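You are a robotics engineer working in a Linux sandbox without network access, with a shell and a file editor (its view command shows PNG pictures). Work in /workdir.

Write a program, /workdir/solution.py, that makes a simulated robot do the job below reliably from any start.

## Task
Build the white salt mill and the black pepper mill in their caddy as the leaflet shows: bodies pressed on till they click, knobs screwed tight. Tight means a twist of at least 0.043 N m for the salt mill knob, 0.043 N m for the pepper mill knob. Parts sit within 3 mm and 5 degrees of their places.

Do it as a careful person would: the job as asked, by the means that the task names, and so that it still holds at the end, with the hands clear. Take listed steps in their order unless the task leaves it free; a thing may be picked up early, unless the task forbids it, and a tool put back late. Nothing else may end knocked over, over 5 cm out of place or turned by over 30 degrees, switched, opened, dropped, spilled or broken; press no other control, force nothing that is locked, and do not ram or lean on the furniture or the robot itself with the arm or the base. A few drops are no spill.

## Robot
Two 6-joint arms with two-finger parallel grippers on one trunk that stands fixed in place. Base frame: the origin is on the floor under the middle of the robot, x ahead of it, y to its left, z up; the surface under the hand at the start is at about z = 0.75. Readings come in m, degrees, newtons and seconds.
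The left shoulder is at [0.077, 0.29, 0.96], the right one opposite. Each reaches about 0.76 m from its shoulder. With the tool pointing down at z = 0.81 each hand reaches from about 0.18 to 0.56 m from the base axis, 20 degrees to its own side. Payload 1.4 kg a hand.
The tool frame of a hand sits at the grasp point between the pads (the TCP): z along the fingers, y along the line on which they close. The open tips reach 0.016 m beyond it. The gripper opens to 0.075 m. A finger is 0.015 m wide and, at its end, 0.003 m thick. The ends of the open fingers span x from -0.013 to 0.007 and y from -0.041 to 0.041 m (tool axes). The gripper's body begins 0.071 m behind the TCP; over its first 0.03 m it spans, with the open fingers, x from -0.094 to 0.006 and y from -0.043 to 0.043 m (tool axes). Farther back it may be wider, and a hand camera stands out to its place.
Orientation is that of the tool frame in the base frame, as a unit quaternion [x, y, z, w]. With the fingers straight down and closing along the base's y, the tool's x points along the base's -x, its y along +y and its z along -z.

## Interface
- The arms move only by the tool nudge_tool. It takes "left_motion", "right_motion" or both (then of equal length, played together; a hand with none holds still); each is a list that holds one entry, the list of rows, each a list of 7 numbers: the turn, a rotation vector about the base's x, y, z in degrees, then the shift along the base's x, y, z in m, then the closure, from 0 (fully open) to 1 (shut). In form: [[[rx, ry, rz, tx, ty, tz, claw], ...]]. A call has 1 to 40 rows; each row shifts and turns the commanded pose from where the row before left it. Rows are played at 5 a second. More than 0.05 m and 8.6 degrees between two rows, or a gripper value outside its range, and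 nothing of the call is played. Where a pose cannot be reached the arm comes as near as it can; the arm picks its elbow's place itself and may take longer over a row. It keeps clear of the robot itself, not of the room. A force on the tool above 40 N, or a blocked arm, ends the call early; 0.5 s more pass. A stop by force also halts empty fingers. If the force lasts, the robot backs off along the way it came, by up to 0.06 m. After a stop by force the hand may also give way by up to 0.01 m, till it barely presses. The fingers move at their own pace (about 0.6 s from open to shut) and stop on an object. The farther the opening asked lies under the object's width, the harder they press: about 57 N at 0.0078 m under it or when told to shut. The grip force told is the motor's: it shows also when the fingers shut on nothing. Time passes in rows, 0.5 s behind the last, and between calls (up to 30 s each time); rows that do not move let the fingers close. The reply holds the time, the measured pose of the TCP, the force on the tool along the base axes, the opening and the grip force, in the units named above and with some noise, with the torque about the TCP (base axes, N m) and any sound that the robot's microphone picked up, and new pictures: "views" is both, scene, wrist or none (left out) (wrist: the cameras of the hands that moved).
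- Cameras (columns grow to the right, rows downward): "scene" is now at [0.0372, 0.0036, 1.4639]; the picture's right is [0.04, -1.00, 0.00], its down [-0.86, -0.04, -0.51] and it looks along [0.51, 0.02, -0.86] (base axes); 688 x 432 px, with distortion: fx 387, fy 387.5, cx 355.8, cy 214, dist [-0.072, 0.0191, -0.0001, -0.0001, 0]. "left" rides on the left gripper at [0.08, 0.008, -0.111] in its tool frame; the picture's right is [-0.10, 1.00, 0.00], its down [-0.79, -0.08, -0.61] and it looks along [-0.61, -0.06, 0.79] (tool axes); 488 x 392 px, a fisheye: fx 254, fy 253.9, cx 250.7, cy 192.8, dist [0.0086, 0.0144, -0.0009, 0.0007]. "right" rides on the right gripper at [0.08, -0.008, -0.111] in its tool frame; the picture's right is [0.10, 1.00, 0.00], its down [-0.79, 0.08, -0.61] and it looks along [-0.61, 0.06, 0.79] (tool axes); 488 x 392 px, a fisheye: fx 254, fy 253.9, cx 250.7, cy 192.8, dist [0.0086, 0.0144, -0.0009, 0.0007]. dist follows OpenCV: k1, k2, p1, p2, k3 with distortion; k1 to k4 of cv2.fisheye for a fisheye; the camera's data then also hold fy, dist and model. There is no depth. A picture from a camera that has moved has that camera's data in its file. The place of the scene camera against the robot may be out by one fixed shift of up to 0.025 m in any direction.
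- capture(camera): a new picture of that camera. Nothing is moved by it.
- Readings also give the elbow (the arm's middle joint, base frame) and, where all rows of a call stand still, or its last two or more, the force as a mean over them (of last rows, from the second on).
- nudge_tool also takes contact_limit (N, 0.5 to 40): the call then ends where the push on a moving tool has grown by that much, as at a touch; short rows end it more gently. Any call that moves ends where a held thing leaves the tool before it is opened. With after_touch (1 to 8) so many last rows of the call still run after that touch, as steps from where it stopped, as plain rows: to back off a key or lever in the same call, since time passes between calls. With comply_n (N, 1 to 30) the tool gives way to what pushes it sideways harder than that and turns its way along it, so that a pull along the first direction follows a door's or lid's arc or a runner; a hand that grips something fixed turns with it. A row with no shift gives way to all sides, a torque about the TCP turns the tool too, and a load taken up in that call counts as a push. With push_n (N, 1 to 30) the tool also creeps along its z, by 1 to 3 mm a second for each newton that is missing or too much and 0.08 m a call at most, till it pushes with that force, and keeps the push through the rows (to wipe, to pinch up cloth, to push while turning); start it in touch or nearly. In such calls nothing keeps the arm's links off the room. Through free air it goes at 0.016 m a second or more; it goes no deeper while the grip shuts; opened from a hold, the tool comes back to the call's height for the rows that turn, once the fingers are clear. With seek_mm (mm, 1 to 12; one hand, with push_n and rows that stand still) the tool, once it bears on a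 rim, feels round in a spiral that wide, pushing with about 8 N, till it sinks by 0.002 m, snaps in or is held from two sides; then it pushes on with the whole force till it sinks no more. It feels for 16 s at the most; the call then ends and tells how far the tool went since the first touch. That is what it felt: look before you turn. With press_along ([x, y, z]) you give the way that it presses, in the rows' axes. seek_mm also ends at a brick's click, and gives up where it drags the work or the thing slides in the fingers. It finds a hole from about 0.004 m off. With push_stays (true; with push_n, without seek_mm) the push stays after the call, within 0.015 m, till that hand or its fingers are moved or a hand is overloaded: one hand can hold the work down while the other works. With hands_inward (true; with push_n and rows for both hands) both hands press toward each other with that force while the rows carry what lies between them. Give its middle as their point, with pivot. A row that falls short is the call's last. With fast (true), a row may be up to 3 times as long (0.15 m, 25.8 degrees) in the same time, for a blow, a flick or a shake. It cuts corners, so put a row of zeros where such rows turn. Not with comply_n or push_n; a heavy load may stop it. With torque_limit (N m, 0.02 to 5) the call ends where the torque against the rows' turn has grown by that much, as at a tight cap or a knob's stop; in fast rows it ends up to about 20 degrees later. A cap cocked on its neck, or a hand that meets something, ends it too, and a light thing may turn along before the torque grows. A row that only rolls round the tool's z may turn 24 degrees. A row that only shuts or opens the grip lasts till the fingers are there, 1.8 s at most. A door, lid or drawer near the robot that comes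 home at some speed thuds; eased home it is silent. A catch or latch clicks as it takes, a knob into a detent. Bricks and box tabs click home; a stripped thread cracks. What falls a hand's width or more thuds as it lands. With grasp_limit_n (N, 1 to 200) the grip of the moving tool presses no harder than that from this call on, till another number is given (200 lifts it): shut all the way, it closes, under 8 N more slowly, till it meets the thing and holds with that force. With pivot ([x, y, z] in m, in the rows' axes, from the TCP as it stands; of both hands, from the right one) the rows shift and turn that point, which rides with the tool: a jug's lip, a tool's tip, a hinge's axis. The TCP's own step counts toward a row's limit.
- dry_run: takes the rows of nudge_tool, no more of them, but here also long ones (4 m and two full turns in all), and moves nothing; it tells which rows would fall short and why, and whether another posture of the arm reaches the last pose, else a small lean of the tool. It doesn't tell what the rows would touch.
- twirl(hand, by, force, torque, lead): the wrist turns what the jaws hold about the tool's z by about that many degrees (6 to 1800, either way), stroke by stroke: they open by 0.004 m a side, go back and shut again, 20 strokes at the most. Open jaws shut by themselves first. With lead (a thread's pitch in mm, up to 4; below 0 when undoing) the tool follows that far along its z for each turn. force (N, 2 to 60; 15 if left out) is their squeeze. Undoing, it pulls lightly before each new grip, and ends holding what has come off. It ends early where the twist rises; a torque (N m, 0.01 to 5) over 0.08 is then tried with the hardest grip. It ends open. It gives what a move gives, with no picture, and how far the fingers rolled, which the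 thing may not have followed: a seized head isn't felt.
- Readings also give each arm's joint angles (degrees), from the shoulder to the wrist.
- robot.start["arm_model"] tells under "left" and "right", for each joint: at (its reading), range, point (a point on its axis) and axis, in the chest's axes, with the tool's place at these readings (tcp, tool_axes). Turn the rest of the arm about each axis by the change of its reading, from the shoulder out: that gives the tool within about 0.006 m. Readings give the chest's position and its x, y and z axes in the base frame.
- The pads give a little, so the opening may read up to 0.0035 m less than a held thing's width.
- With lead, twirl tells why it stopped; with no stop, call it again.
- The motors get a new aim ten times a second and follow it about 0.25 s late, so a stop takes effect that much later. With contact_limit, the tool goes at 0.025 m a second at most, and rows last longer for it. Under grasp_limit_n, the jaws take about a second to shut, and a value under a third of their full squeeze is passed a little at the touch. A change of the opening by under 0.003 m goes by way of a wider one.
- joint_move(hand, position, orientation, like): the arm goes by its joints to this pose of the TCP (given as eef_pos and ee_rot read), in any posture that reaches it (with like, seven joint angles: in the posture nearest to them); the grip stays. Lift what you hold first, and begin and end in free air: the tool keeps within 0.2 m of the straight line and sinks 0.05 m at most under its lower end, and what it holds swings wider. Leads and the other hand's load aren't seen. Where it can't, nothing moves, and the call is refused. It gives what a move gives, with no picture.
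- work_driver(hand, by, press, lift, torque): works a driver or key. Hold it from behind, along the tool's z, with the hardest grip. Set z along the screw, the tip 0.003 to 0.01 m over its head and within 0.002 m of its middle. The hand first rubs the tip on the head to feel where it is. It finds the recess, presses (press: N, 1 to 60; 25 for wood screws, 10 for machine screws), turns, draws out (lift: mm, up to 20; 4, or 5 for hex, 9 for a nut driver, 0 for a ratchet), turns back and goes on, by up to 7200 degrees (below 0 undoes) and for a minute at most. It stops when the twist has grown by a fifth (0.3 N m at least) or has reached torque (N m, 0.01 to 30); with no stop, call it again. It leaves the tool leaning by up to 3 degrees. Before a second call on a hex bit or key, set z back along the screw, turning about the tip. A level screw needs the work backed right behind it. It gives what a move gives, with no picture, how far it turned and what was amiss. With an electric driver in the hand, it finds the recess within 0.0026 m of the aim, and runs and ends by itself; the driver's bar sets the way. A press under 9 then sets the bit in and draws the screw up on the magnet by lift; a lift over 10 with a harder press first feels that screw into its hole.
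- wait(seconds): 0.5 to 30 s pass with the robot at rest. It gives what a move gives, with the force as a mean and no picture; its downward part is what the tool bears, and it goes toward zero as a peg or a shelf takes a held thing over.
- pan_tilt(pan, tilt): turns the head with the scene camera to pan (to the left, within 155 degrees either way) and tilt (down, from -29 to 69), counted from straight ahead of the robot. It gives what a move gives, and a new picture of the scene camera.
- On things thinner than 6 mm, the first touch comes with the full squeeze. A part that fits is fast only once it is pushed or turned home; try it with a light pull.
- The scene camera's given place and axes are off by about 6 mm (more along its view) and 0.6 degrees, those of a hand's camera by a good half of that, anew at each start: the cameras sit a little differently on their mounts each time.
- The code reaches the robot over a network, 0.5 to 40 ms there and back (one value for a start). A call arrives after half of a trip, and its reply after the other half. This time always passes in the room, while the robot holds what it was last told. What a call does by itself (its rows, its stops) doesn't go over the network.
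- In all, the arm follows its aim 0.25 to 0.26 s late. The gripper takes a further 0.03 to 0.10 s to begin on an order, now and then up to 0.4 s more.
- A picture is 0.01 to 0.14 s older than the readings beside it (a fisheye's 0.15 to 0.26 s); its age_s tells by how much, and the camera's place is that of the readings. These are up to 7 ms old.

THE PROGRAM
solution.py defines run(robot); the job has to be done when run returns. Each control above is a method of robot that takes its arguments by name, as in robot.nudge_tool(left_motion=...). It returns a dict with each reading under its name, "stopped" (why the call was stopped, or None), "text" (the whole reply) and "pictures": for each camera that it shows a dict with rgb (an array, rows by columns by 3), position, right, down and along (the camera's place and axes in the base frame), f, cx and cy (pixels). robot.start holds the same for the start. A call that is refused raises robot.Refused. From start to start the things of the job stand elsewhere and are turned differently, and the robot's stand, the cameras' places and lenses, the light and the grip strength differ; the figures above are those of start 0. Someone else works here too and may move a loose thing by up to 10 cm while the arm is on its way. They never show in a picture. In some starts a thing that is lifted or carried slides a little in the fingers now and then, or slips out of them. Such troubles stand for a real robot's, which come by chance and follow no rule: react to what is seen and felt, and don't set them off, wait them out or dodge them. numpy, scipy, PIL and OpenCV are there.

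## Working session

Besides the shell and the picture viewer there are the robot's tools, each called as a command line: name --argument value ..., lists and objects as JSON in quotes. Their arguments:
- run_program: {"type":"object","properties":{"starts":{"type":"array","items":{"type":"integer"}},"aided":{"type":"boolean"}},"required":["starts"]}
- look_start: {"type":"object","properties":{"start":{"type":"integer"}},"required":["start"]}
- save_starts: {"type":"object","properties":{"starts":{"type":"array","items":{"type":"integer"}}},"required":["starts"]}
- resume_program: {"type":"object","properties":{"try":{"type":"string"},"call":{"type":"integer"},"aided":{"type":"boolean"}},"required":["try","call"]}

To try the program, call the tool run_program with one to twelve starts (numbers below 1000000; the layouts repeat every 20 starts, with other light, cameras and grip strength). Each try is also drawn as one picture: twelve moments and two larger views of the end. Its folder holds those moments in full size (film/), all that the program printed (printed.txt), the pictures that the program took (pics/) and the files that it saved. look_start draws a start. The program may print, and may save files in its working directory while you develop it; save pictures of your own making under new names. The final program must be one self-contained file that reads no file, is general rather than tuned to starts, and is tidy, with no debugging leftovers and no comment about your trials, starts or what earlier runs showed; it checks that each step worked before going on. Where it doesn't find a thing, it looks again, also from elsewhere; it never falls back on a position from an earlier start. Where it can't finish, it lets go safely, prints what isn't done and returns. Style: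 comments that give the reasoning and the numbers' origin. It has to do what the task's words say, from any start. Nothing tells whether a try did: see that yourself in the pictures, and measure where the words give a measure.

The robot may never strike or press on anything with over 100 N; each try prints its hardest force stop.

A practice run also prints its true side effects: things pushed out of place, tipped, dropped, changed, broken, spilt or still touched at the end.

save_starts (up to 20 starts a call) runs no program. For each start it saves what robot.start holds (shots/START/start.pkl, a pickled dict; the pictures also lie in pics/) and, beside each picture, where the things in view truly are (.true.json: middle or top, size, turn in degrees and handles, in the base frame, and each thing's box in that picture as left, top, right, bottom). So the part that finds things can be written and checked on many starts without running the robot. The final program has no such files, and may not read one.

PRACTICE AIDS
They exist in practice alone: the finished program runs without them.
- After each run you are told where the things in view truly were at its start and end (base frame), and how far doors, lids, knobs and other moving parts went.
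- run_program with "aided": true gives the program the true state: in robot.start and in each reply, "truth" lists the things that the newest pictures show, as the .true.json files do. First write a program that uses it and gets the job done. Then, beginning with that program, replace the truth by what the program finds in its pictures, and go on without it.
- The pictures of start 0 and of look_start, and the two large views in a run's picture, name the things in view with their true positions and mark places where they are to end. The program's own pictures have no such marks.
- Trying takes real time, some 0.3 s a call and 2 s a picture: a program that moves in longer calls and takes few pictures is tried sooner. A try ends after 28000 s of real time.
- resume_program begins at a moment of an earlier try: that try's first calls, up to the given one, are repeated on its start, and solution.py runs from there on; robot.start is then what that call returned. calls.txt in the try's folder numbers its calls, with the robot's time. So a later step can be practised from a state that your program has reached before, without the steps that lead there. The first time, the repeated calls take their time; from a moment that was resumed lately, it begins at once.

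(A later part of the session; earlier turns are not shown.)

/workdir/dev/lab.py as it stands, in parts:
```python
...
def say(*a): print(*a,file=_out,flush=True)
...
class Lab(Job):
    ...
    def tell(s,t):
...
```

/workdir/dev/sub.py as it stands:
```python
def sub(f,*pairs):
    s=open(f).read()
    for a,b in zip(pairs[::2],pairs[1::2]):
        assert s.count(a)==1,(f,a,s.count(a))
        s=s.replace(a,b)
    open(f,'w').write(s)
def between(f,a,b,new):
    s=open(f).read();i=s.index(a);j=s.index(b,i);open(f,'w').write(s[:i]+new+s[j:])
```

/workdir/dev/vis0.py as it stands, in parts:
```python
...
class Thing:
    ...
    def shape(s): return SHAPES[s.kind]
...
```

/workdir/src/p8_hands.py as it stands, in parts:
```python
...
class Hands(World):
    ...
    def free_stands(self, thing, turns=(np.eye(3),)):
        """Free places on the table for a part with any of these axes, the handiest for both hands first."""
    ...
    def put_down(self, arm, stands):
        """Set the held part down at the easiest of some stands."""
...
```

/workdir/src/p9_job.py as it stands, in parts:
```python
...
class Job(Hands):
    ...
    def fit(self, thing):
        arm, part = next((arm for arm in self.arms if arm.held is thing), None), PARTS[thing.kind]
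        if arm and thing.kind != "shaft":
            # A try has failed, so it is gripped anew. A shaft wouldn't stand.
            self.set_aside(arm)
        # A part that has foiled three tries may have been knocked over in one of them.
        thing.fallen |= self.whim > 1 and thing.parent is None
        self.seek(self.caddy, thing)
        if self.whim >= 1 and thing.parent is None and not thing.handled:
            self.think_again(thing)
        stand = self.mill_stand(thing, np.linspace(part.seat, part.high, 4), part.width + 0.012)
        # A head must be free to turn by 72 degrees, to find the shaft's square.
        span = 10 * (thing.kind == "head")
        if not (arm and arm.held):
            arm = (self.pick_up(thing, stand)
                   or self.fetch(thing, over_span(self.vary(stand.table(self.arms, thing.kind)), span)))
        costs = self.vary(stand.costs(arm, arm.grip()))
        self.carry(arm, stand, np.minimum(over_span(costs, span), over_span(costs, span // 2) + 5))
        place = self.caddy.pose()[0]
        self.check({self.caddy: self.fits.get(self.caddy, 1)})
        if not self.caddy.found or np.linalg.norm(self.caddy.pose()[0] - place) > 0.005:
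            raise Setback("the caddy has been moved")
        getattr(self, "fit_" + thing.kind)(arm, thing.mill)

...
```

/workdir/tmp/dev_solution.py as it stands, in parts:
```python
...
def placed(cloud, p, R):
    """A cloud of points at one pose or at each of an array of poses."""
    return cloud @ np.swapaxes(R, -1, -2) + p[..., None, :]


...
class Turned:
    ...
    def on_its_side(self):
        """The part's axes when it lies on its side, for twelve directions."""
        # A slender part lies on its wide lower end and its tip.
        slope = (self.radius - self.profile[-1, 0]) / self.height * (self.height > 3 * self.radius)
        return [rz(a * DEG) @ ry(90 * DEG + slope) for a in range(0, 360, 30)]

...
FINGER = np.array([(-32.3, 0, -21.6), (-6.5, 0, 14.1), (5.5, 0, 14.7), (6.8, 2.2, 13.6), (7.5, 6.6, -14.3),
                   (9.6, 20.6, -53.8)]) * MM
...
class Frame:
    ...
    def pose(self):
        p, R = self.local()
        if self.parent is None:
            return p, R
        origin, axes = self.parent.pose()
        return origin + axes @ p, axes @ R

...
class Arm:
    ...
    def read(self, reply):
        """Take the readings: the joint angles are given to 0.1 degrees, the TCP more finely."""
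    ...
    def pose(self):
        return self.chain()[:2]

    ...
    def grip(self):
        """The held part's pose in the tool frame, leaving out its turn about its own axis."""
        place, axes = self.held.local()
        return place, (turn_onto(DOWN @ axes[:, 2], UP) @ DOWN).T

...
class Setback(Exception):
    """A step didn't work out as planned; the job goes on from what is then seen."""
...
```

run_program --starts '[190,173]' --aided true

```text
start 190: the program ran to its end; ended at 274 s after 93 calls; force stops 0; side effects: none; picture: runs/040_start190/film.png
truly, at the start (base frame, m): mill caddy middle [0.371, -0.117, 0.759], turned -101.0 degrees; salt mill foot middle [0.656, 0.0, 0.759], turned 146.0 degrees; salt grinder shaft middle [0.655, -0.09, 0.819], turned -77.0 degrees; salt grinder ring middle [0.515, 0.252, 0.757], turned -31.0 degrees; mill spring middle [0.539, 0.139, 0.758], turned 174.0 degrees; salt mill head middle [0.64, 0.187, 0.767], turned 74.0 degrees; pepper mill foot middle [0.45, -0.366, 0.759], turned 105.0 degrees; pepper grinder shaft middle [0.668, -0.149, 0.819], turned -77.0 degrees; pepper grinder ring middle [0.501, -0.091, 0.757], turned 174.0 degrees; mill spring middle [0.51, -0.191, 0.758], turned -66.0 degrees; pepper mill head middle [0.514, -0.517, 0.767], turned 34.0 degrees; salt mill body middle [0.48, 0.004, 0.794], turned 74.0 degrees; salt mill knob middle [0.493, 0.168, 0.758], turned -154.0 degrees; pepper mill body middle [0.586, -0.413, 0.794], turned 82.0 degrees; pepper mill knob middle [0.579, -0.218, 0.758], turned 93.0 degrees; shaft holder middle [0.662, -0.119, 0.756], turned -77.0 degrees
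truly, at the end (base frame, m): mill caddy middle [0.371, -0.117, 0.759], turned -101.0 degrees; salt mill foot middle [0.383, -0.075, 0.77], turned 161.0 degrees; salt grinder shaft middle [0.655, -0.09, 0.819], turned -77.0 degrees; salt grinder ring middle [0.515, 0.252, 0.757], turned -31.0 degrees; mill spring middle [0.539, 0.139, 0.758], turned 174.0 degrees; salt mill head middle [0.64, 0.187, 0.767], turned 74.0 degrees; pepper mill foot middle [0.366, -0.16, 0.77], turned 121.0 degrees; pepper grinder shaft middle [0.668, -0.149, 0.819], turned -77.0 degrees; pepper grinder ring middle [0.501, -0.091, 0.757], turned 174.0 degrees; mill spring middle [0.51, -0.191, 0.758], turned -66.0 degrees; pepper mill head middle [0.514, -0.517, 0.767], turned 34.0 degrees; salt mill body middle [0.48, 0.004, 0.794], turned 74.0 degrees; salt mill knob middle [0.493, 0.168, 0.758], turned -154.0 degrees; pepper mill body middle [0.586, -0.413, 0.794], turned 82.0 degrees; pepper mill knob middle [0.579, -0.218, 0.758], turned 93.0 degrees
SETBACK 26 Trying to fit the pepper foot: forced.
SETBACK 30 Trying to fit the pepper foot: forced.
SETBACK 41 Trying to fit the pepper foot: forced.
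Both mills are built, and their knobs are tight.

start 173: the program ran to its end; ended at 114 s after 45 calls; force stops 0; side effects: none; picture: runs/040_start173/film.png
truly, at the start (base frame, m): mill caddy middle [0.532, 0.145, 0.759], turned -102.0 degrees; salt mill foot middle [0.432, 0.372, 0.759], turned 4.0 degrees; salt grinder shaft middle [0.635, 0.048, 0.819], turned -90.0 degrees; salt grinder ring middle [0.338, 0.244, 0.757], turned 49.0 degrees; mill spring middle [0.593, 0.263, 0.758], turned 106.0 degrees; salt mill head middle [0.659, 0.284, 0.767], turned -3.0 degrees; pepper mill foot middle [0.528, -0.005, 0.759], turned 70.0 degrees; pepper grinder shaft middle [0.635, -0.012, 0.819], turned -90.0 degrees; pepper grinder ring middle [0.529, -0.169, 0.757], turned 36.0 degrees; mill spring middle [0.525, -0.335, 0.758], turned 147.0 degrees; pepper mill head middle [0.66, 0.164, 0.767], turned 120.0 degrees; salt mill body middle [0.345, 0.12, 0.794], turned -121.0 degrees; salt mill knob middle [0.427, 0.034, 0.758], turned 88.0 degrees; pepper mill body middle [0.607, -0.188, 0.794], turned -51.0 degrees; pepper mill knob middle [0.419, -0.082, 0.758], turned -71.0 degrees; shaft holder middle [0.635, 0.018, 0.756], turned -90.0 degrees
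truly, at the end (base frame, m): mill caddy middle [0.532, 0.145, 0.759], turned -102.0 degrees; salt mill foot middle [0.544, 0.187, 0.77], turned -81.0 degrees; salt grinder shaft middle [0.635, 0.048, 0.819], turned -90.0 degrees; salt grinder ring middle [0.338, 0.244, 0.757], turned 49.0 degrees; mill spring middle [0.593, 0.263, 0.758], turned 106.0 degrees; salt mill head middle [0.659, 0.284, 0.767], turned -3.0 degrees; pepper mill foot middle [0.528, -0.005, 0.759], turned 70.0 degrees; pepper grinder shaft middle [0.635, -0.012, 0.819], turned -90.0 degrees; pepper grinder ring middle [0.529, -0.169, 0.757], turned 36.0 degrees; mill spring middle [0.525, -0.335, 0.758], turned 147.0 degrees; pepper mill head middle [0.66, 0.164, 0.767], turned 120.0 degrees; salt mill body middle [0.345, 0.12, 0.794], turned -121.0 degrees; salt mill knob middle [0.427, 0.034, 0.758], turned 88.0 degrees; pepper mill body middle [0.607, -0.188, 0.794], turned -51.0 degrees; pepper mill knob middle [0.419, -0.082, 0.758], turned -71.0 degrees
SETBACK 19 Trying to fit the salt foot: forced.
SETBACK 22 Trying to fit the salt foot: the salt foot can't be put down as it is held.
Both mills are built, and their knobs are tight.
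```

```bash
cd /workdir; sed -n '/fit(salt foot)/,$p' runs/040_start190/log.txt | cut -c1-200 | grep -v "^rest\|MOVED"; echo ======; sed -n '/fit(salt foot)/,$p' runs/040_start173/log.txt | cut -c1-200 | grep -v "^rest\|MOVED"
```

```text
fit(salt foot) [12 t40]
seek(caddy salt foot) [12 t40]
fetch(salt foot) [12 t40]
take(right salt foot) [12 t40]
surround right salt foot lean 45 yaw 23 [12]
 look 13 r [ 1.8 -2.1  2.1] [ 0.1 -0.3 -0.1] lag0.7 w74.8 cpu0.2 sfo:84 | salt foot err [-0.9 -3.7  0.5] tilt 0/0.0
 look 14 r [ 0.9  0.3 -0.1] [-0.1 -0.  -0. ] lag-0.0 w74.8 cpu0.1 sfo:62 | salt foot err [-0.8 -3.6  0.5] tilt 0/0.0
  steer 1 [ 0.1 -0.4 -0.2] [-0.   0.1 -0. ]
 look 17 r [-0.8  0.9 -1. ] [0.1 0.1 0. ] lag0.6 w50.2 cpu0.1 sfo:76 | salt foot err [-0.2 -3.7  0. ] tilt 1/1.4 inhand [ 3.2  3.4 13.5]
carry(right) [17 t52]
 look 18 r [-0.5  0.4 -3. ] [0.  0.3 0.1] lag0.3 w50.2 cpu0.2 sfo:79 | salt foot err [-2.9  0.2  0.4] tilt 0/0.7 inhand [ 3.1 -1.8 14.1]
enter(right) [18 t57]
 look 19 r [-0.7  0.6 -1.2] [-0.1  0.1  0.2] lag0.1 w50.2 cpu0.2 sfo:73 | salt foot err [-2.6 -0.4 -0. ] tilt 0/0.6 inhand [ 2.8 -1.2 13.7]
  steer 4 [-0.3  0.4 -0.3] [-0.3 -1.   0.9]
nod(right) [23 t63]
 look 24 r [ 0.5 -0.1  0.1] [ 0. -0. -0.] lag0.1 w50.2 cpu0.4 sfo:71 | salt foot err [-2.1 -0.4 -0.2] tilt 1/0.8 inhand [ 3.  -0.9 13.3]
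leave(right) [24 t65]
let_go(right) [24 t65]
 look 26 r [-1.2 -0.5 -1.5] [-0.   0.2  0. ] lag0.5 w62.5 cpu0.2 sfo:87 | salt foot err [-2.3  0.4  0.1] tilt 0/0.0
 done fit cpu 3
MARK fit 26 68.8
fit(pepper foot) [26 t69]
seek(caddy pepper foot) [26 t69]
SETBACK 26 Trying to fit the pepper foot: forced.
withdraw() [26 t69]
let_go(right) [26 t69]
 look 28 r [-0.7 -1.  -1.4] [-0.2  0.2 -0.1] lag0.6 w74.9 cpu0.2 sfo:82 | salt foot err [-2.5  0.3  0.1] tilt 0/0.0
overview() [29 t78]
  audit ['caddy', 'holder', 'pepper foot', 'salt ring', 'pepper ring', 'salt spring', 'pepper spring', 'salt body', 'pepper body', 'salt head', 'pepper head', 'salt knob', 'pepper knob'] missing []
fit(pepper foot) [30 t79]
seek(caddy pepper foot) [30 t79]
SETBACK 30 Trying to fit the pepper foot: forced.
withdraw() [30 t79]
overview() [30 t79]
  audit ['caddy', 'holder', 'pepper foot', 'salt ring', 'pepper ring', 'salt spring', 'pepper spring', 'salt body', 'pepper body', 'salt head', 'pepper head', 'salt knob', 'pepper knob'] missing []
fit(pepper foot) [31 t80]
seek(caddy pepper foot) [31 t80]
overview() [31 t80]
  audit ['caddy', 'holder', 'salt ring', 'pepper ring', 'salt spring', 'pepper spring', 'salt body', 'pepper body', 'salt head', 'pepper head', 'salt knob', 'pepper knob'] missing ['pepper foot']
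 look 33 l [-0.2  0.4  0. ] [ 0.1 -0.  -0. ] lag0.3 w74.9 cpu0.2 sfo:78 | salt foot err [-2.7  0.2  0.2] tilt 0/0.0
  audit [] missing ['pepper foot']
 look 34 l [ 0.5 -0.4  0.3] [-0.1 -0.1  0. ] lag0.3 w74.9 cpu0.2 sfo:84 | salt foot err [-2.8  0.2  0.3] tilt 0/0.0
  audit [] missing ['pepper foot']
 look 35 l [ 0.1 -0.3  0.1] [-0. -0. -0.] lag0.3 w74.9 cpu0.2 sfo:75 | salt foot err [-2.9  0.1  0.3] tilt 0/0.0
  audit [] missing ['pepper foot']
 look 36 l [-0.3 -0.2 -0.3] [-0.   0.  -0.1] lag0.1 w74.9 cpu0.1 sfo:87 | salt foot err [-2.9  0.3  0.3] tilt 0/0.0
  audit [] missing ['pepper foot']
 look 38 r [0.2 0.4 0.6] [ 0.2 -0.1 -0.1] lag0.1 w74.9 cpu0.2 sfo:84 | salt foot err [-2.9  0.1  0.3] tilt 0/0.0
  audit [] missing ['pepper foot']
 look 39 r [1.  0.8 0.8] [ 0.2 -0.3  0.1] lag0.7 w74.9 cpu0.2 sfo:81 | salt foot err [-3.  -0.1  0.3] tilt 0/0.0
  audit [] missing ['pepper foot']
 look 40 r [ 0.1 -0.5 -0.4] [-0.1  0.  -0.1] lag0.1 w74.9 cpu0.2 sfo:83 | salt foot err [-3.  -0.1  0.3] tilt 0/0.0
  audit [] missing ['pepper foot']
 look 41 r [-0.7  0.4  0.3] [ 0.1  0.1 -0. ] lag0.3 w74.9 cpu0.1 sfo:83 | salt foot err [-3.  -0.2  0.3] tilt 0/0.0
  audit [] missing ['pepper foot']
SETBACK 41 Trying to fit the pepper foot: forced.
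withdraw() [41 t112]
let_go(right) [41 t112]
overview() [43 t116]
  audit ['caddy', 'holder', 'pepper foot', 'salt ring', 'pepper ring', 'salt spring', 'pepper spring', 'salt body', 'pepper body', 'salt head', 'pepper head', 'salt knob', 'pepper knob'] missing []
fit(pepper foot) [44 t117]
seek(caddy pepper foot) [44 t117]
hunt pepper foot 44
 look 45 l [ 0.3 -0.7  0. ] [0. 0. 0.] lag0.5 w74.9 cpu0.2 sfo:82 | salt foot err [-2.6 -1.2  0.3] tilt 0/0.0
  audit [] missing []
 look 46 l [0.  0.1 0. ] [-0.  -0.1 -0. ] lag0.3 w74.9 cpu0.2 sfo:85 | salt foot err [-2.6 -0.7  0.3] tilt 0/0.0
  audit [] missing []
 look 47 l [0.3 0.  0. ] [ 0.  -0.   0.1] lag0.2 w74.9 cpu0.2 sfo:79 | salt foot err [-2.6 -0.8  0.3] tilt 0/0.0
  audit [] missing []
 look 48 l [ 0.  -0.1 -0.1] [-0.  -0.  -0.1] lag0.4 w74.9 cpu0.1 sfo:93 | salt foot err [-2.6 -0.8  0.3] tilt 0/0.0
  audit [] missing []
 look 49 l [-0.4  0.6  0.2] [-0.   0.1  0.2] lag0.3 w74.9 cpu0.2 sfo:72 | salt foot err [-2.6 -0.8  0.3] tilt 0/0.0
  audit [] missing []
 look 50 l [ 0.1 -0.2 -0.5] [-0.1  0.1  0.1] lag0.3 w74.9 cpu0.1 sfo:79 | salt foot err [-2.6 -0.8  0.3] tilt 0/0.0
  audit [] missing []
 look 51 l [ 0.2 -1.   0.8] [-0.1 -0.1 -0.1] lag0.8 w74.9 cpu0.1  | salt foot err [-2.6 -0.8  0.3] tilt 0/0.0
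  audit [] missing []
 look 52 l [-0.2  0.   0.2] [-0.  0. -0.] lag0.2 w74.9 cpu0.1  | salt foot err [-2.6 -0.8  0.3] tilt 0/0.0
  audit [] missing []
 look 53 l [ 0.6 -0.   0.2] [-0.  -0.2  0. ] lag0.1 w74.9 cpu0.1  | salt foot err [-2.6 -0.8  0.3] tilt 0/0.0
  audit [] missing []
 look 55 r [-0.1  0.8  0.6] [ 0.1 -0.1 -0. ] lag0.7 w74.9 cpu0.2 sfo:83 | salt foot err [-2.8 -0.4  0.4] tilt 0/0.0
  audit [] missing []
 look 56 r [0.6 0.6 0.6] [ 0.1 -0.2  0.1] lag0.4 w74.9 cpu0.2 sfo:82 | salt foot err [-2.7 -0.4  0.3] tilt 0/0.0
  audit [] missing []
 look 57 r [ 0.2 -0.6 -0.5] [-0.   0.  -0.1] lag0.3 w74.9 cpu0.1 sfo:80 | salt foot err [-2.7 -0.4  0.4] tilt 0/0.0
  audit [] missing []
 look 58 r [-0.1  0.3  0.3] [-0. -0. -0.] lag0.3 w74.9 cpu0.1 sfo:79 | salt foot err [-2.8 -0.3  0.4] tilt 0/0.0
  audit [] missing []
 look 59 r [-0.2 -1.  -0.4] [0.1 0.1 0.1] lag0.3 w74.9 cpu0.2 sfo:75 | salt foot err [-2.7 -0.3  0.4] tilt 0/0.0
  audit [] missing []
 look 60 r [0.4 1.  1. ] [ 0.3 -0.1  0.1] lag0.0 w74.9 cpu0.2 sfo:88 | salt foot err [-2.7 -0.3  0.3] tilt 0/0.0
  audit [] missing []
 look 61 r [-0.1 -0.  -0.6] [-0.   0.1 -0.1] lag0.1 w74.9 cpu0.1  | salt foot err [-2.7 -0.3  0.3] tilt 0/0.0
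  audit [] missing []
 look 62 r [-0.2 -0.1 -0.1] [-0.1  0.   0. ] lag0.4 w74.9 cpu0.1  | salt foot err [-2.7 -0.3  0.3] tilt 0/0.0
  audit [] missing []
 look 63 r [ 0.8  1.  -0. ] [ 0.3 -0.2  0.1] lag0.1 w74.9 cpu0.1 sfo:77 | salt foot err [-2.7 -0.3  0.3] tilt 0/0.0
  audit [] missing []
 look 64 r [-2.4 -0.1 -1.7] [ 0.   0.4 -0.1] lag0.1 w74.9 cpu0.2  | salt foot err [-2.8 -0.4  0.3] tilt 0/0.0
 look 65 r [-0.7  0.2 -0.9] [ 0.1  0.2 -0.1] lag0.7 w74.9 cpu0.1  | salt foot err [-2.6 -0.4  0.3] tilt 0/0.0
 look 66 r [ 0.3 -0.3 -1.1] [ 0.2 -0.   0.1] lag0.3 w74.9 cpu0.2  | salt foot err [-2.4 -0.5  0.3] tilt 0/0.0
 hunted True [ 446.3 -368.3  750. ] [  0.   0. 100.] | pepper foot err [-3.7 -2.3  0.5] tilt 0/0.0
overview() [66 t204]
  audit ['caddy', 'holder', 'salt ring', 'pepper ring', 'salt spring', 'pepper spring', 'salt body', 'pepper body', 'salt head', 'pepper head', 'salt knob', 'pepper knob'] missing ['pepper foot']
 look 68 r [-0.4  0.1  0.3] [ 0.1  0.1 -0. ] lag0.3 w74.9 cpu0.1 sfo:85 | salt foot err [-2.4 -0.5  0.3] tilt 0/0.0
  audit [] missing ['pepper foot']
 look 69 r [0.2 0.2 0.6] [-0.  -0.2  0.1] lag0.1 w74.9 cpu0.2 sfo:80 | salt foot err [-2.4 -0.5  0.3] tilt 0/0.0
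  audit [] missing ['pepper foot']
 look 70 r [ 0.1 -0.1 -0.3] [-0.  0. -0.] lag0.2 w74.9 cpu0.2 sfo:83 | salt foot err [-2.5 -0.5  0.4] tilt 0/0.0
  audit [] missing ['pepper foot']
 look 71 r [-0.2  0.1  0.1] [-0.  0. -0.] lag0.4 w74.9 cpu0.1 sfo:82 | salt foot err [-2.5 -0.5  0.4] tilt 0/0.0
  audit [] missing ['pepper foot']
 look 73 l [-0.5  0.1 -0.2] [ 0.   0.1 -0. ] lag0.3 w74.9 cpu0.2 sfo:81 | salt foot err [-2.5 -0.5  0.4] tilt 0/0.0
  audit [] missing ['pepper foot']
 look 74 l [-0.1 -0.2  0.3] [ 0.  -0.1 -0. ] lag0.6 w74.9 cpu0.2 sfo:85 | salt foot err [-2.5 -0.5  0.4] tilt 0/0.0
  audit [] missing ['pepper foot']
 look 75 l [ 0.3  0.4 -0.1] [ 0. -0.  0.] lag0.4 w74.9 cpu0.2 sfo:79 | salt foot err [-2.5 -0.5  0.4] tilt 0/0.0
  audit [] missing ['pepper foot']
 look 76 l [-0.  -0.  -0.2] [-0.  0. -0.] lag0.3 w74.9 cpu0.1 sfo:90 | salt foot err [-2.5 -0.5  0.4] tilt 0/0.0
  audit [] missing ['pepper foot']
fetch(pepper foot) [76 t237]
take(right pepper foot) [76 t237]
surround right pepper foot lean 15 yaw 52 [76]
 look 78 r [-1.2 -1.7 -0.5] [ 0.   0.1 -0.3] lag0.1 w74.9 cpu0.2 pfo:72 | pepper foot err [-3.8 -1.7  0.5] tilt 0/0.0
 look 79 r [-0.1  0.7  0.6] [ 0.1 -0.   0.1] lag0.3 w74.9 cpu0.1 pfo:75 | pepper foot err [-3.7 -1.8  0.5] tilt 0/0.0
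  steer 2 [ 0.3  0.2 -0.4] [ 0.7  0.1 -0.3]
 look 83 r [-0.6  0.8 -1.3] [0.1 0.1 0.2] lag0.5 w49.9 cpu0.2 pfo:83 | pepper foot err [-3.9 -1.4  0.1] tilt 0/0.5 inhand [-1.4 -2.1 13.8]
carry(right) [83 t252]
 look 84 r [-0.1 -0.1 -0.5] [ 0.1  0.  -0.1] lag0.3 w49.9 cpu0.2 pfo:77 | pepper foot err [-2.8 -0.4 -0.5] tilt 0/0.2 inhand [ 0.5 -2.3 12.7]
enter(right) [84 t255]
 look 85 r [-0.1  0.  -0.3] [ 0. -0.  0.] lag0.4 w49.9 cpu0.2 pfo:70 | pepper foot err [-3.  -0.2 -0.1] tilt 0/0.2 inhand [ 0.8 -2.6 12.9]
  steer 2 [-0.7  0.1 -0.8] [ 0.2 -0.8  1.4]
nod(right) [87 t259]
 look 88 r [ 0.4  0.1 -0.1] [-0.  -0.1  0.1] lag0.2 w49.9 cpu0.3 pfo:62 | pepper foot err [-2.6 -0.1 -1.1] tilt 0/0.0 inhand [ 0.9 -2.2 11.8]
leave(right) [88 t261]
let_go(right) [88 t261]
 look 90 r [-0.7  0.2 -0.3] [0.1 0.1 0. ] lag0.6 w61.8 cpu0.2 pfo:73 | pepper foot err [-2.1 -0.  -0.2] tilt 0/0.0
 done fit cpu 24
MARK fit 90 264.5
withdraw() [90 t264]
let_go(right) [90 t264]
 look 92 r [-0.3  0.1 -0.2] [-0.   0.1  0.1] lag0.6 w74.6 cpu0.2 pfo:78 | pepper foot err [-2.2 -0.1 -0.3] tilt 0/0.0
END 93 273.9
======
fit(salt foot) [12 t39]
seek(caddy salt foot) [12 t39]
fetch(salt foot) [12 t39]
take(left salt foot) [12 t39]
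surround left salt foot lean 5 yaw 15 [12]
 look 14 l [ 1.1  0.5 -0.4] [-0.1 -0.1  0. ] lag0.2 w75.3 cpu0.1 sfo:78 | salt foot err [-1.6  5.2  0.5] tilt 0/0.0
 look 15 l [ 0.6  1.2 -0.4] [ 0.  -0.   0.1] lag-0.1 w75.3 cpu0.1 sfo:78 | salt foot err [-1.4  5.3  0.5] tilt 0/0.0
  steer 1 [-0.8 -0.3  0.2] [-0.1  0.3  0.7]
 look 18 l [-0.1  0.5 -0.4] [ 0.1  0.  -0. ] lag0.5 w51.2 cpu0.1 sfo:75 | salt foot err [-2.1  5.3  0.5] tilt 0/0.5 inhand [-0.3 -5.7 14.2]
carry(left) [18 t52]
 look 19 l [ 0.2 -0.5  0.6] [-0.1 -0.1 -0. ] lag0.1 w51.2 cpu0.2 sfo:78 | salt foot err [-0.   4.1  0.4] tilt 0/0.4 inhand [-0.7 -3.9 14. ]
SETBACK 19 Trying to fit the salt foot: forced.
withdraw() [19 t56]
 look 20 l [-0.7 -0.2 -0.7] [ 0.   0.2 -0.1] lag0.9 w51.2 cpu0.3 ca:18 ho:11 sfo:80 pfo:27 psh:28 pri:34 ssp:22 pbo:33 she:19 skn:20 pkn:15 | salt foot err [6.6 2.8 5.6] tilt 1/0.8 inhand [ 6.5 -4.4 1
overview() [21 t61]
  audit ['caddy', 'holder', 'pepper foot', 'salt ring', 'pepper ring', 'salt spring', 'pepper spring', 'salt body', 'pepper body', 'salt head', 'pepper head', 'salt knob', 'pepper knob'] missing []
fit(salt foot) [22 t62]
put_down(left) [22 t62]
carry(left) [22 t62]
SETBACK 22 Trying to fit the salt foot: the salt foot can't be put down as it is held.
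withdraw() [22 t62]
overview() [22 t62]
  audit ['caddy', 'holder', 'pepper foot', 'salt ring', 'pepper ring', 'salt spring', 'pepper spring', 'salt body', 'pepper body', 'salt head', 'pepper head', 'salt knob', 'pepper knob'] missing []
fit(salt foot) [23 t64]
put_down(left) [23 t64]
carry(left) [23 t64]
 look 24 l [ 0.1 -0.2 -0.1] [-0.  0.  0.] lag0.4 w51.2 cpu0.1 sfo:83 | salt foot err [ 0.   1.  -0.4] tilt 1/0.3 inhand [-0.7 -0.5 13.3]
 look 25 l [-0.6 -0.4  0. ] [-0.1  0.1 -0. ] lag0.2 w51.2 cpu0.1 sfo:81 | salt foot err [ 1.1  1.3 -1.2] tilt 0/0.2 inhand [-0.5 -1.7 12.6]
 look 26 l [-0.3 -0.3  0.2] [-0.  0. -0.] lag0.5 w51.2 cpu0.1 sfo:83 | salt foot err [ 0.6  1.7 -1. ] tilt 0/0.2 inhand [-1.  -1.4 12.7]
let_go(left) [26 t73]
 look 28 l [-0.6  0.2 -0.5] [ 0.1  0.  -0. ] lag0.2 w70.8 cpu0.2 sfo:85 | salt foot err [ 0.6  1.7 -1.5] tilt 0/0.0
seek(caddy salt foot) [28 t77]
fetch(salt foot) [28 t77]
take(left salt foot) [28 t77]
surround left salt foot lean 45 yaw -83 [28]
 look 29 l [-0.2  1.1 -1.6] [ 0.2  0.1 -0.1] lag0.1 w73.7 cpu0.1 sfo:79 | salt foot err [ 0.6  1.7 -1.5] tilt 0/0.0
 look 30 l [ 0.5  1.1 -1.1] [ 0.1 -0.  -0. ] lag0.4 w73.7 cpu0.1 sfo:66 | salt foot err [ 0.5  1.7 -1.5] tilt 0/0.0
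  steer 1 [ 0.4 -0.3  0.7] [-0.2  0.1 -0.3]
 look 33 l [-1.   0.6 -1. ] [ 0.2  0.1 -0.1] lag0.3 w50.8 cpu0.1 sfo:74 | salt foot err [ 0.2  2.3 -0.9] tilt 1/0.5 inhand [ 5.1 -0.5 14.5]
carry(left) [33 t88]
 look 34 l [ 0.3 -0.6 -1. ] [ 0.2  0.1 -0.1] lag0.2 w50.8 cpu0.2 sfo:68 | salt foot err [-1.1  4.3 -0.5] tilt 1/0.2 inhand [ 4.   1.1 16. ]
enter(left) [34 t92]
 look 35 l [ 0.1  0.1 -0.1] [0.1 0.2 0.1] lag0.7 w50.8 cpu0.4 sfo:66 | salt foot err [-0.   4.5 -0.6] tilt 0/0.0 inhand [ 3.9  0.1 16.1]
  steer 4 [-1.1 -1.  -1.1] [ 0.1 -1.1 -2.2]
nod(left) [39 t98]
 look 40 l [0.5 0.2 0.2] [ 0.  -0.   0.1] lag-0.1 w50.8 cpu0.4 sfo:68 | salt foot err [-0.9  4.1 -0.5] tilt 1/0.5 inhand [ 4.2  1.1 15.8]
leave(left) [40 t100]
let_go(left) [40 t100]
 look 42 l [-0.3  0.1 -0.7] [-0.   0.1 -0. ] lag0.2 w63.2 cpu0.2 sfo:90 | salt foot err [-0.7  3.8  0. ] tilt 0/0.0
 done fit cpu 4
MARK fit 42 104.2
withdraw() [42 t104]
let_go(left) [42 t104]
 look 44 l [0.7 0.3 1.1] [ 0.  -0.3 -0. ] lag1.0 w75.2 cpu0.2 sfo:70 | salt foot err [-0.7  4.   0. ] tilt 0/0.0
END 45 114.2
```

```bash
cd /workdir && python3 - <<'E'
exec(open('dev/sub.py').read())
sub('src/p9_job.py',"thing.parent is None and not thing.handled:","thing.parent is None and not (thing.handled or thing.fallen):")
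E
cat > dev/exp27.py <<'E'

class Exp(Lab):
  """salt foot: laid on its side at first, then gripped too low"""
  laid=False;deep=False;fetching=0
  def left_to_do(s): return [x for x in super().left_to_do() if 'look' in x[0] or 'salt foot' in x[0]]
  def fetch(s,thing,put):
    s.fetching+=1;return super().fetch(thing,put)
  def take(s,arm,thing,grip,spin,gap=.022):
    if s.fetching==2 and not s.deep:
      s.deep=True;grip=(grip[0]+grip[1][:,2]*.0055,grip[1]);say('deep')
    return super().take(arm,thing,grip,spin,gap)
  def fit_foot(s,arm,mill):
    say('tips %.1f'%((placed(FINGER,*arm.pose())-arm.held.pose()[0])[:,2].min()*1000))
    if not s.laid: raise Setback('forced')
    return super().fit_foot(arm,mill)
  def set_aside(s,arm):
    if not s.laid:
      s.laid=True;return s.put_down(arm,s.free_stands(arm.held,arm.held.shape.on_its_side()))
    return super().set_aside(arm)
  def hunt(s,t):
    say('hunt',t.name,s.calls);super().hunt(t);say(' hunted',t.found,t.pose()[0]*1000,t.pose()[1][:,2]*100,s.tell(t))
E
./build.sh dev/lab.py dev/exp27.py
```

```text
(no output)
```

run_program --starts '[190,170]' --aided true

```text
start 190: the program ran to its end; ended at 273 s after 93 calls; force stops 0; side effects: none; picture: runs/041_start190/film.png
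truly, at the start (base frame, m): mill caddy middle [0.371, -0.117, 0.759], turned -101.0 degrees; salt mill foot middle [0.656, 0.0, 0.759], turned 146.0 degrees; salt grinder shaft middle [0.655, -0.09, 0.819], turned -77.0 degrees; salt grinder ring middle [0.515, 0.252, 0.757], turned -31.0 degrees; mill spring middle [0.539, 0.139, 0.758], turned 174.0 degrees; salt mill head middle [0.64, 0.187, 0.767], turned 74.0 degrees; pepper mill foot middle [0.45, -0.366, 0.759], turned 105.0 degrees; pepper grinder shaft middle [0.668, -0.149, 0.819], turned -77.0 degrees; pepper grinder ring middle [0.501, -0.091, 0.757], turned 174.0 degrees; mill spring middle [0.51, -0.191, 0.758], turned -66.0 degrees; pepper mill head middle [0.514, -0.517, 0.767], turned 34.0 degrees; salt mill body middle [0.48, 0.004, 0.794], turned 74.0 degrees; salt mill knob middle [0.493, 0.168, 0.758], turned -154.0 degrees; pepper mill body middle [0.586, -0.413, 0.794], turned 82.0 degrees; pepper mill knob middle [0.579, -0.218, 0.758], turned 93.0 degrees; shaft holder middle [0.662, -0.119, 0.756], turned -77.0 degrees
truly, at the end (base frame, m): mill caddy middle [0.371, -0.117, 0.759], turned -101.0 degrees; salt mill foot middle [0.384, -0.076, 0.77], turned 36.0 degrees; salt grinder shaft middle [0.655, -0.09, 0.819], turned -77.0 degrees; salt grinder ring middle [0.515, 0.252, 0.757], turned -31.0 degrees; mill spring middle [0.539, 0.139, 0.758], turned 174.0 degrees; salt mill head middle [0.64, 0.187, 0.767], turned 74.0 degrees; pepper mill foot middle [0.45, -0.366, 0.759], turned 105.0 degrees; pepper grinder shaft middle [0.668, -0.149, 0.819], turned -77.0 degrees; pepper grinder ring middle [0.501, -0.091, 0.757], turned 174.0 degrees; mill spring middle [0.51, -0.191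, 0.758], turned -66.0 degrees; pepper mill head middle [0.514, -0.517, 0.767], turned 34.0 degrees; salt mill body middle [0.48, 0.004, 0.794], turned 74.0 degrees; salt mill knob middle [0.493, 0.168, 0.758], turned -154.0 degrees; pepper mill body middle [0.586, -0.413, 0.794], turned 82.0 degrees; pepper mill knob middle [0.579, -0.218, 0.758], turned 93.0 degrees
SETBACK 13 Trying to fit the salt foot: something near the salt foot has been moved.
SETBACK 27 Trying to fit the salt foot: forced.
Both mills are built, and their knobs are tight.

start 170: the program ran to its end; ended at 367 s after 116 calls; force stops 0; side effects: none; picture: runs/041_start170/film.png
truly, at the start (base frame, m): mill caddy middle [0.371, -0.117, 0.759], turned -101.0 degrees; salt mill foot middle [0.656, 0.0, 0.759], turned 146.0 degrees; salt grinder shaft middle [0.655, -0.09, 0.819], turned -77.0 degrees; salt grinder ring middle [0.515, 0.252, 0.757], turned -31.0 degrees; mill spring middle [0.539, 0.139, 0.758], turned 174.0 degrees; salt mill head middle [0.64, 0.187, 0.767], turned 74.0 degrees; pepper mill foot middle [0.45, -0.366, 0.759], turned 105.0 degrees; pepper grinder shaft middle [0.668, -0.149, 0.819], turned -77.0 degrees; pepper grinder ring middle [0.501, -0.091, 0.757], turned 174.0 degrees; mill spring middle [0.51, -0.191, 0.758], turned -66.0 degrees; pepper mill head middle [0.514, -0.517, 0.767], turned 34.0 degrees; salt mill body middle [0.48, 0.004, 0.794], turned 74.0 degrees; salt mill knob middle [0.493, 0.168, 0.758], turned -154.0 degrees; pepper mill body middle [0.586, -0.413, 0.794], turned 82.0 degrees; pepper mill knob middle [0.579, -0.218, 0.758], turned 93.0 degrees
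truly, at the end (base frame, m): mill caddy middle [0.371, -0.117, 0.759], turned -101.0 degrees; salt mill foot middle [0.383, -0.076, 0.77], turned 94.0 degrees; salt grinder shaft middle [0.655, -0.09, 0.819], turned -77.0 degrees; salt grinder ring middle [0.515, 0.252, 0.757], turned -31.0 degrees; mill spring middle [0.539, 0.139, 0.758], turned 174.0 degrees; salt mill head middle [0.64, 0.187, 0.767], turned 74.0 degrees; pepper mill foot middle [0.45, -0.366, 0.759], turned 105.0 degrees; pepper grinder shaft middle [0.668, -0.149, 0.819], turned -77.0 degrees; pepper grinder ring middle [0.501, -0.091, 0.757], turned 174.0 degrees; mill spring middle [0.51, -0.191, 0.758], turned -66.0 degrees; pepper mill head middle [0.514, -0.517, 0.767], turned 34.0 degrees; salt mill body middle [0.48, 0.004, 0.794], turned 74.0 degrees; salt mill knob middle [0.493, 0.168, 0.758], turned -154.0 degrees; pepper mill body middle [0.586, -0.413, 0.794], turned 82.0 degrees; pepper mill knob middle [0.579, -0.218, 0.758], turned 93.0 degrees
SETBACK 21 Trying to fit the salt foot: forced.
SETBACK 62 Trying to fit the salt foot: the salt foot is gripped too low.
Both mills are built, and their knobs are tight.
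```

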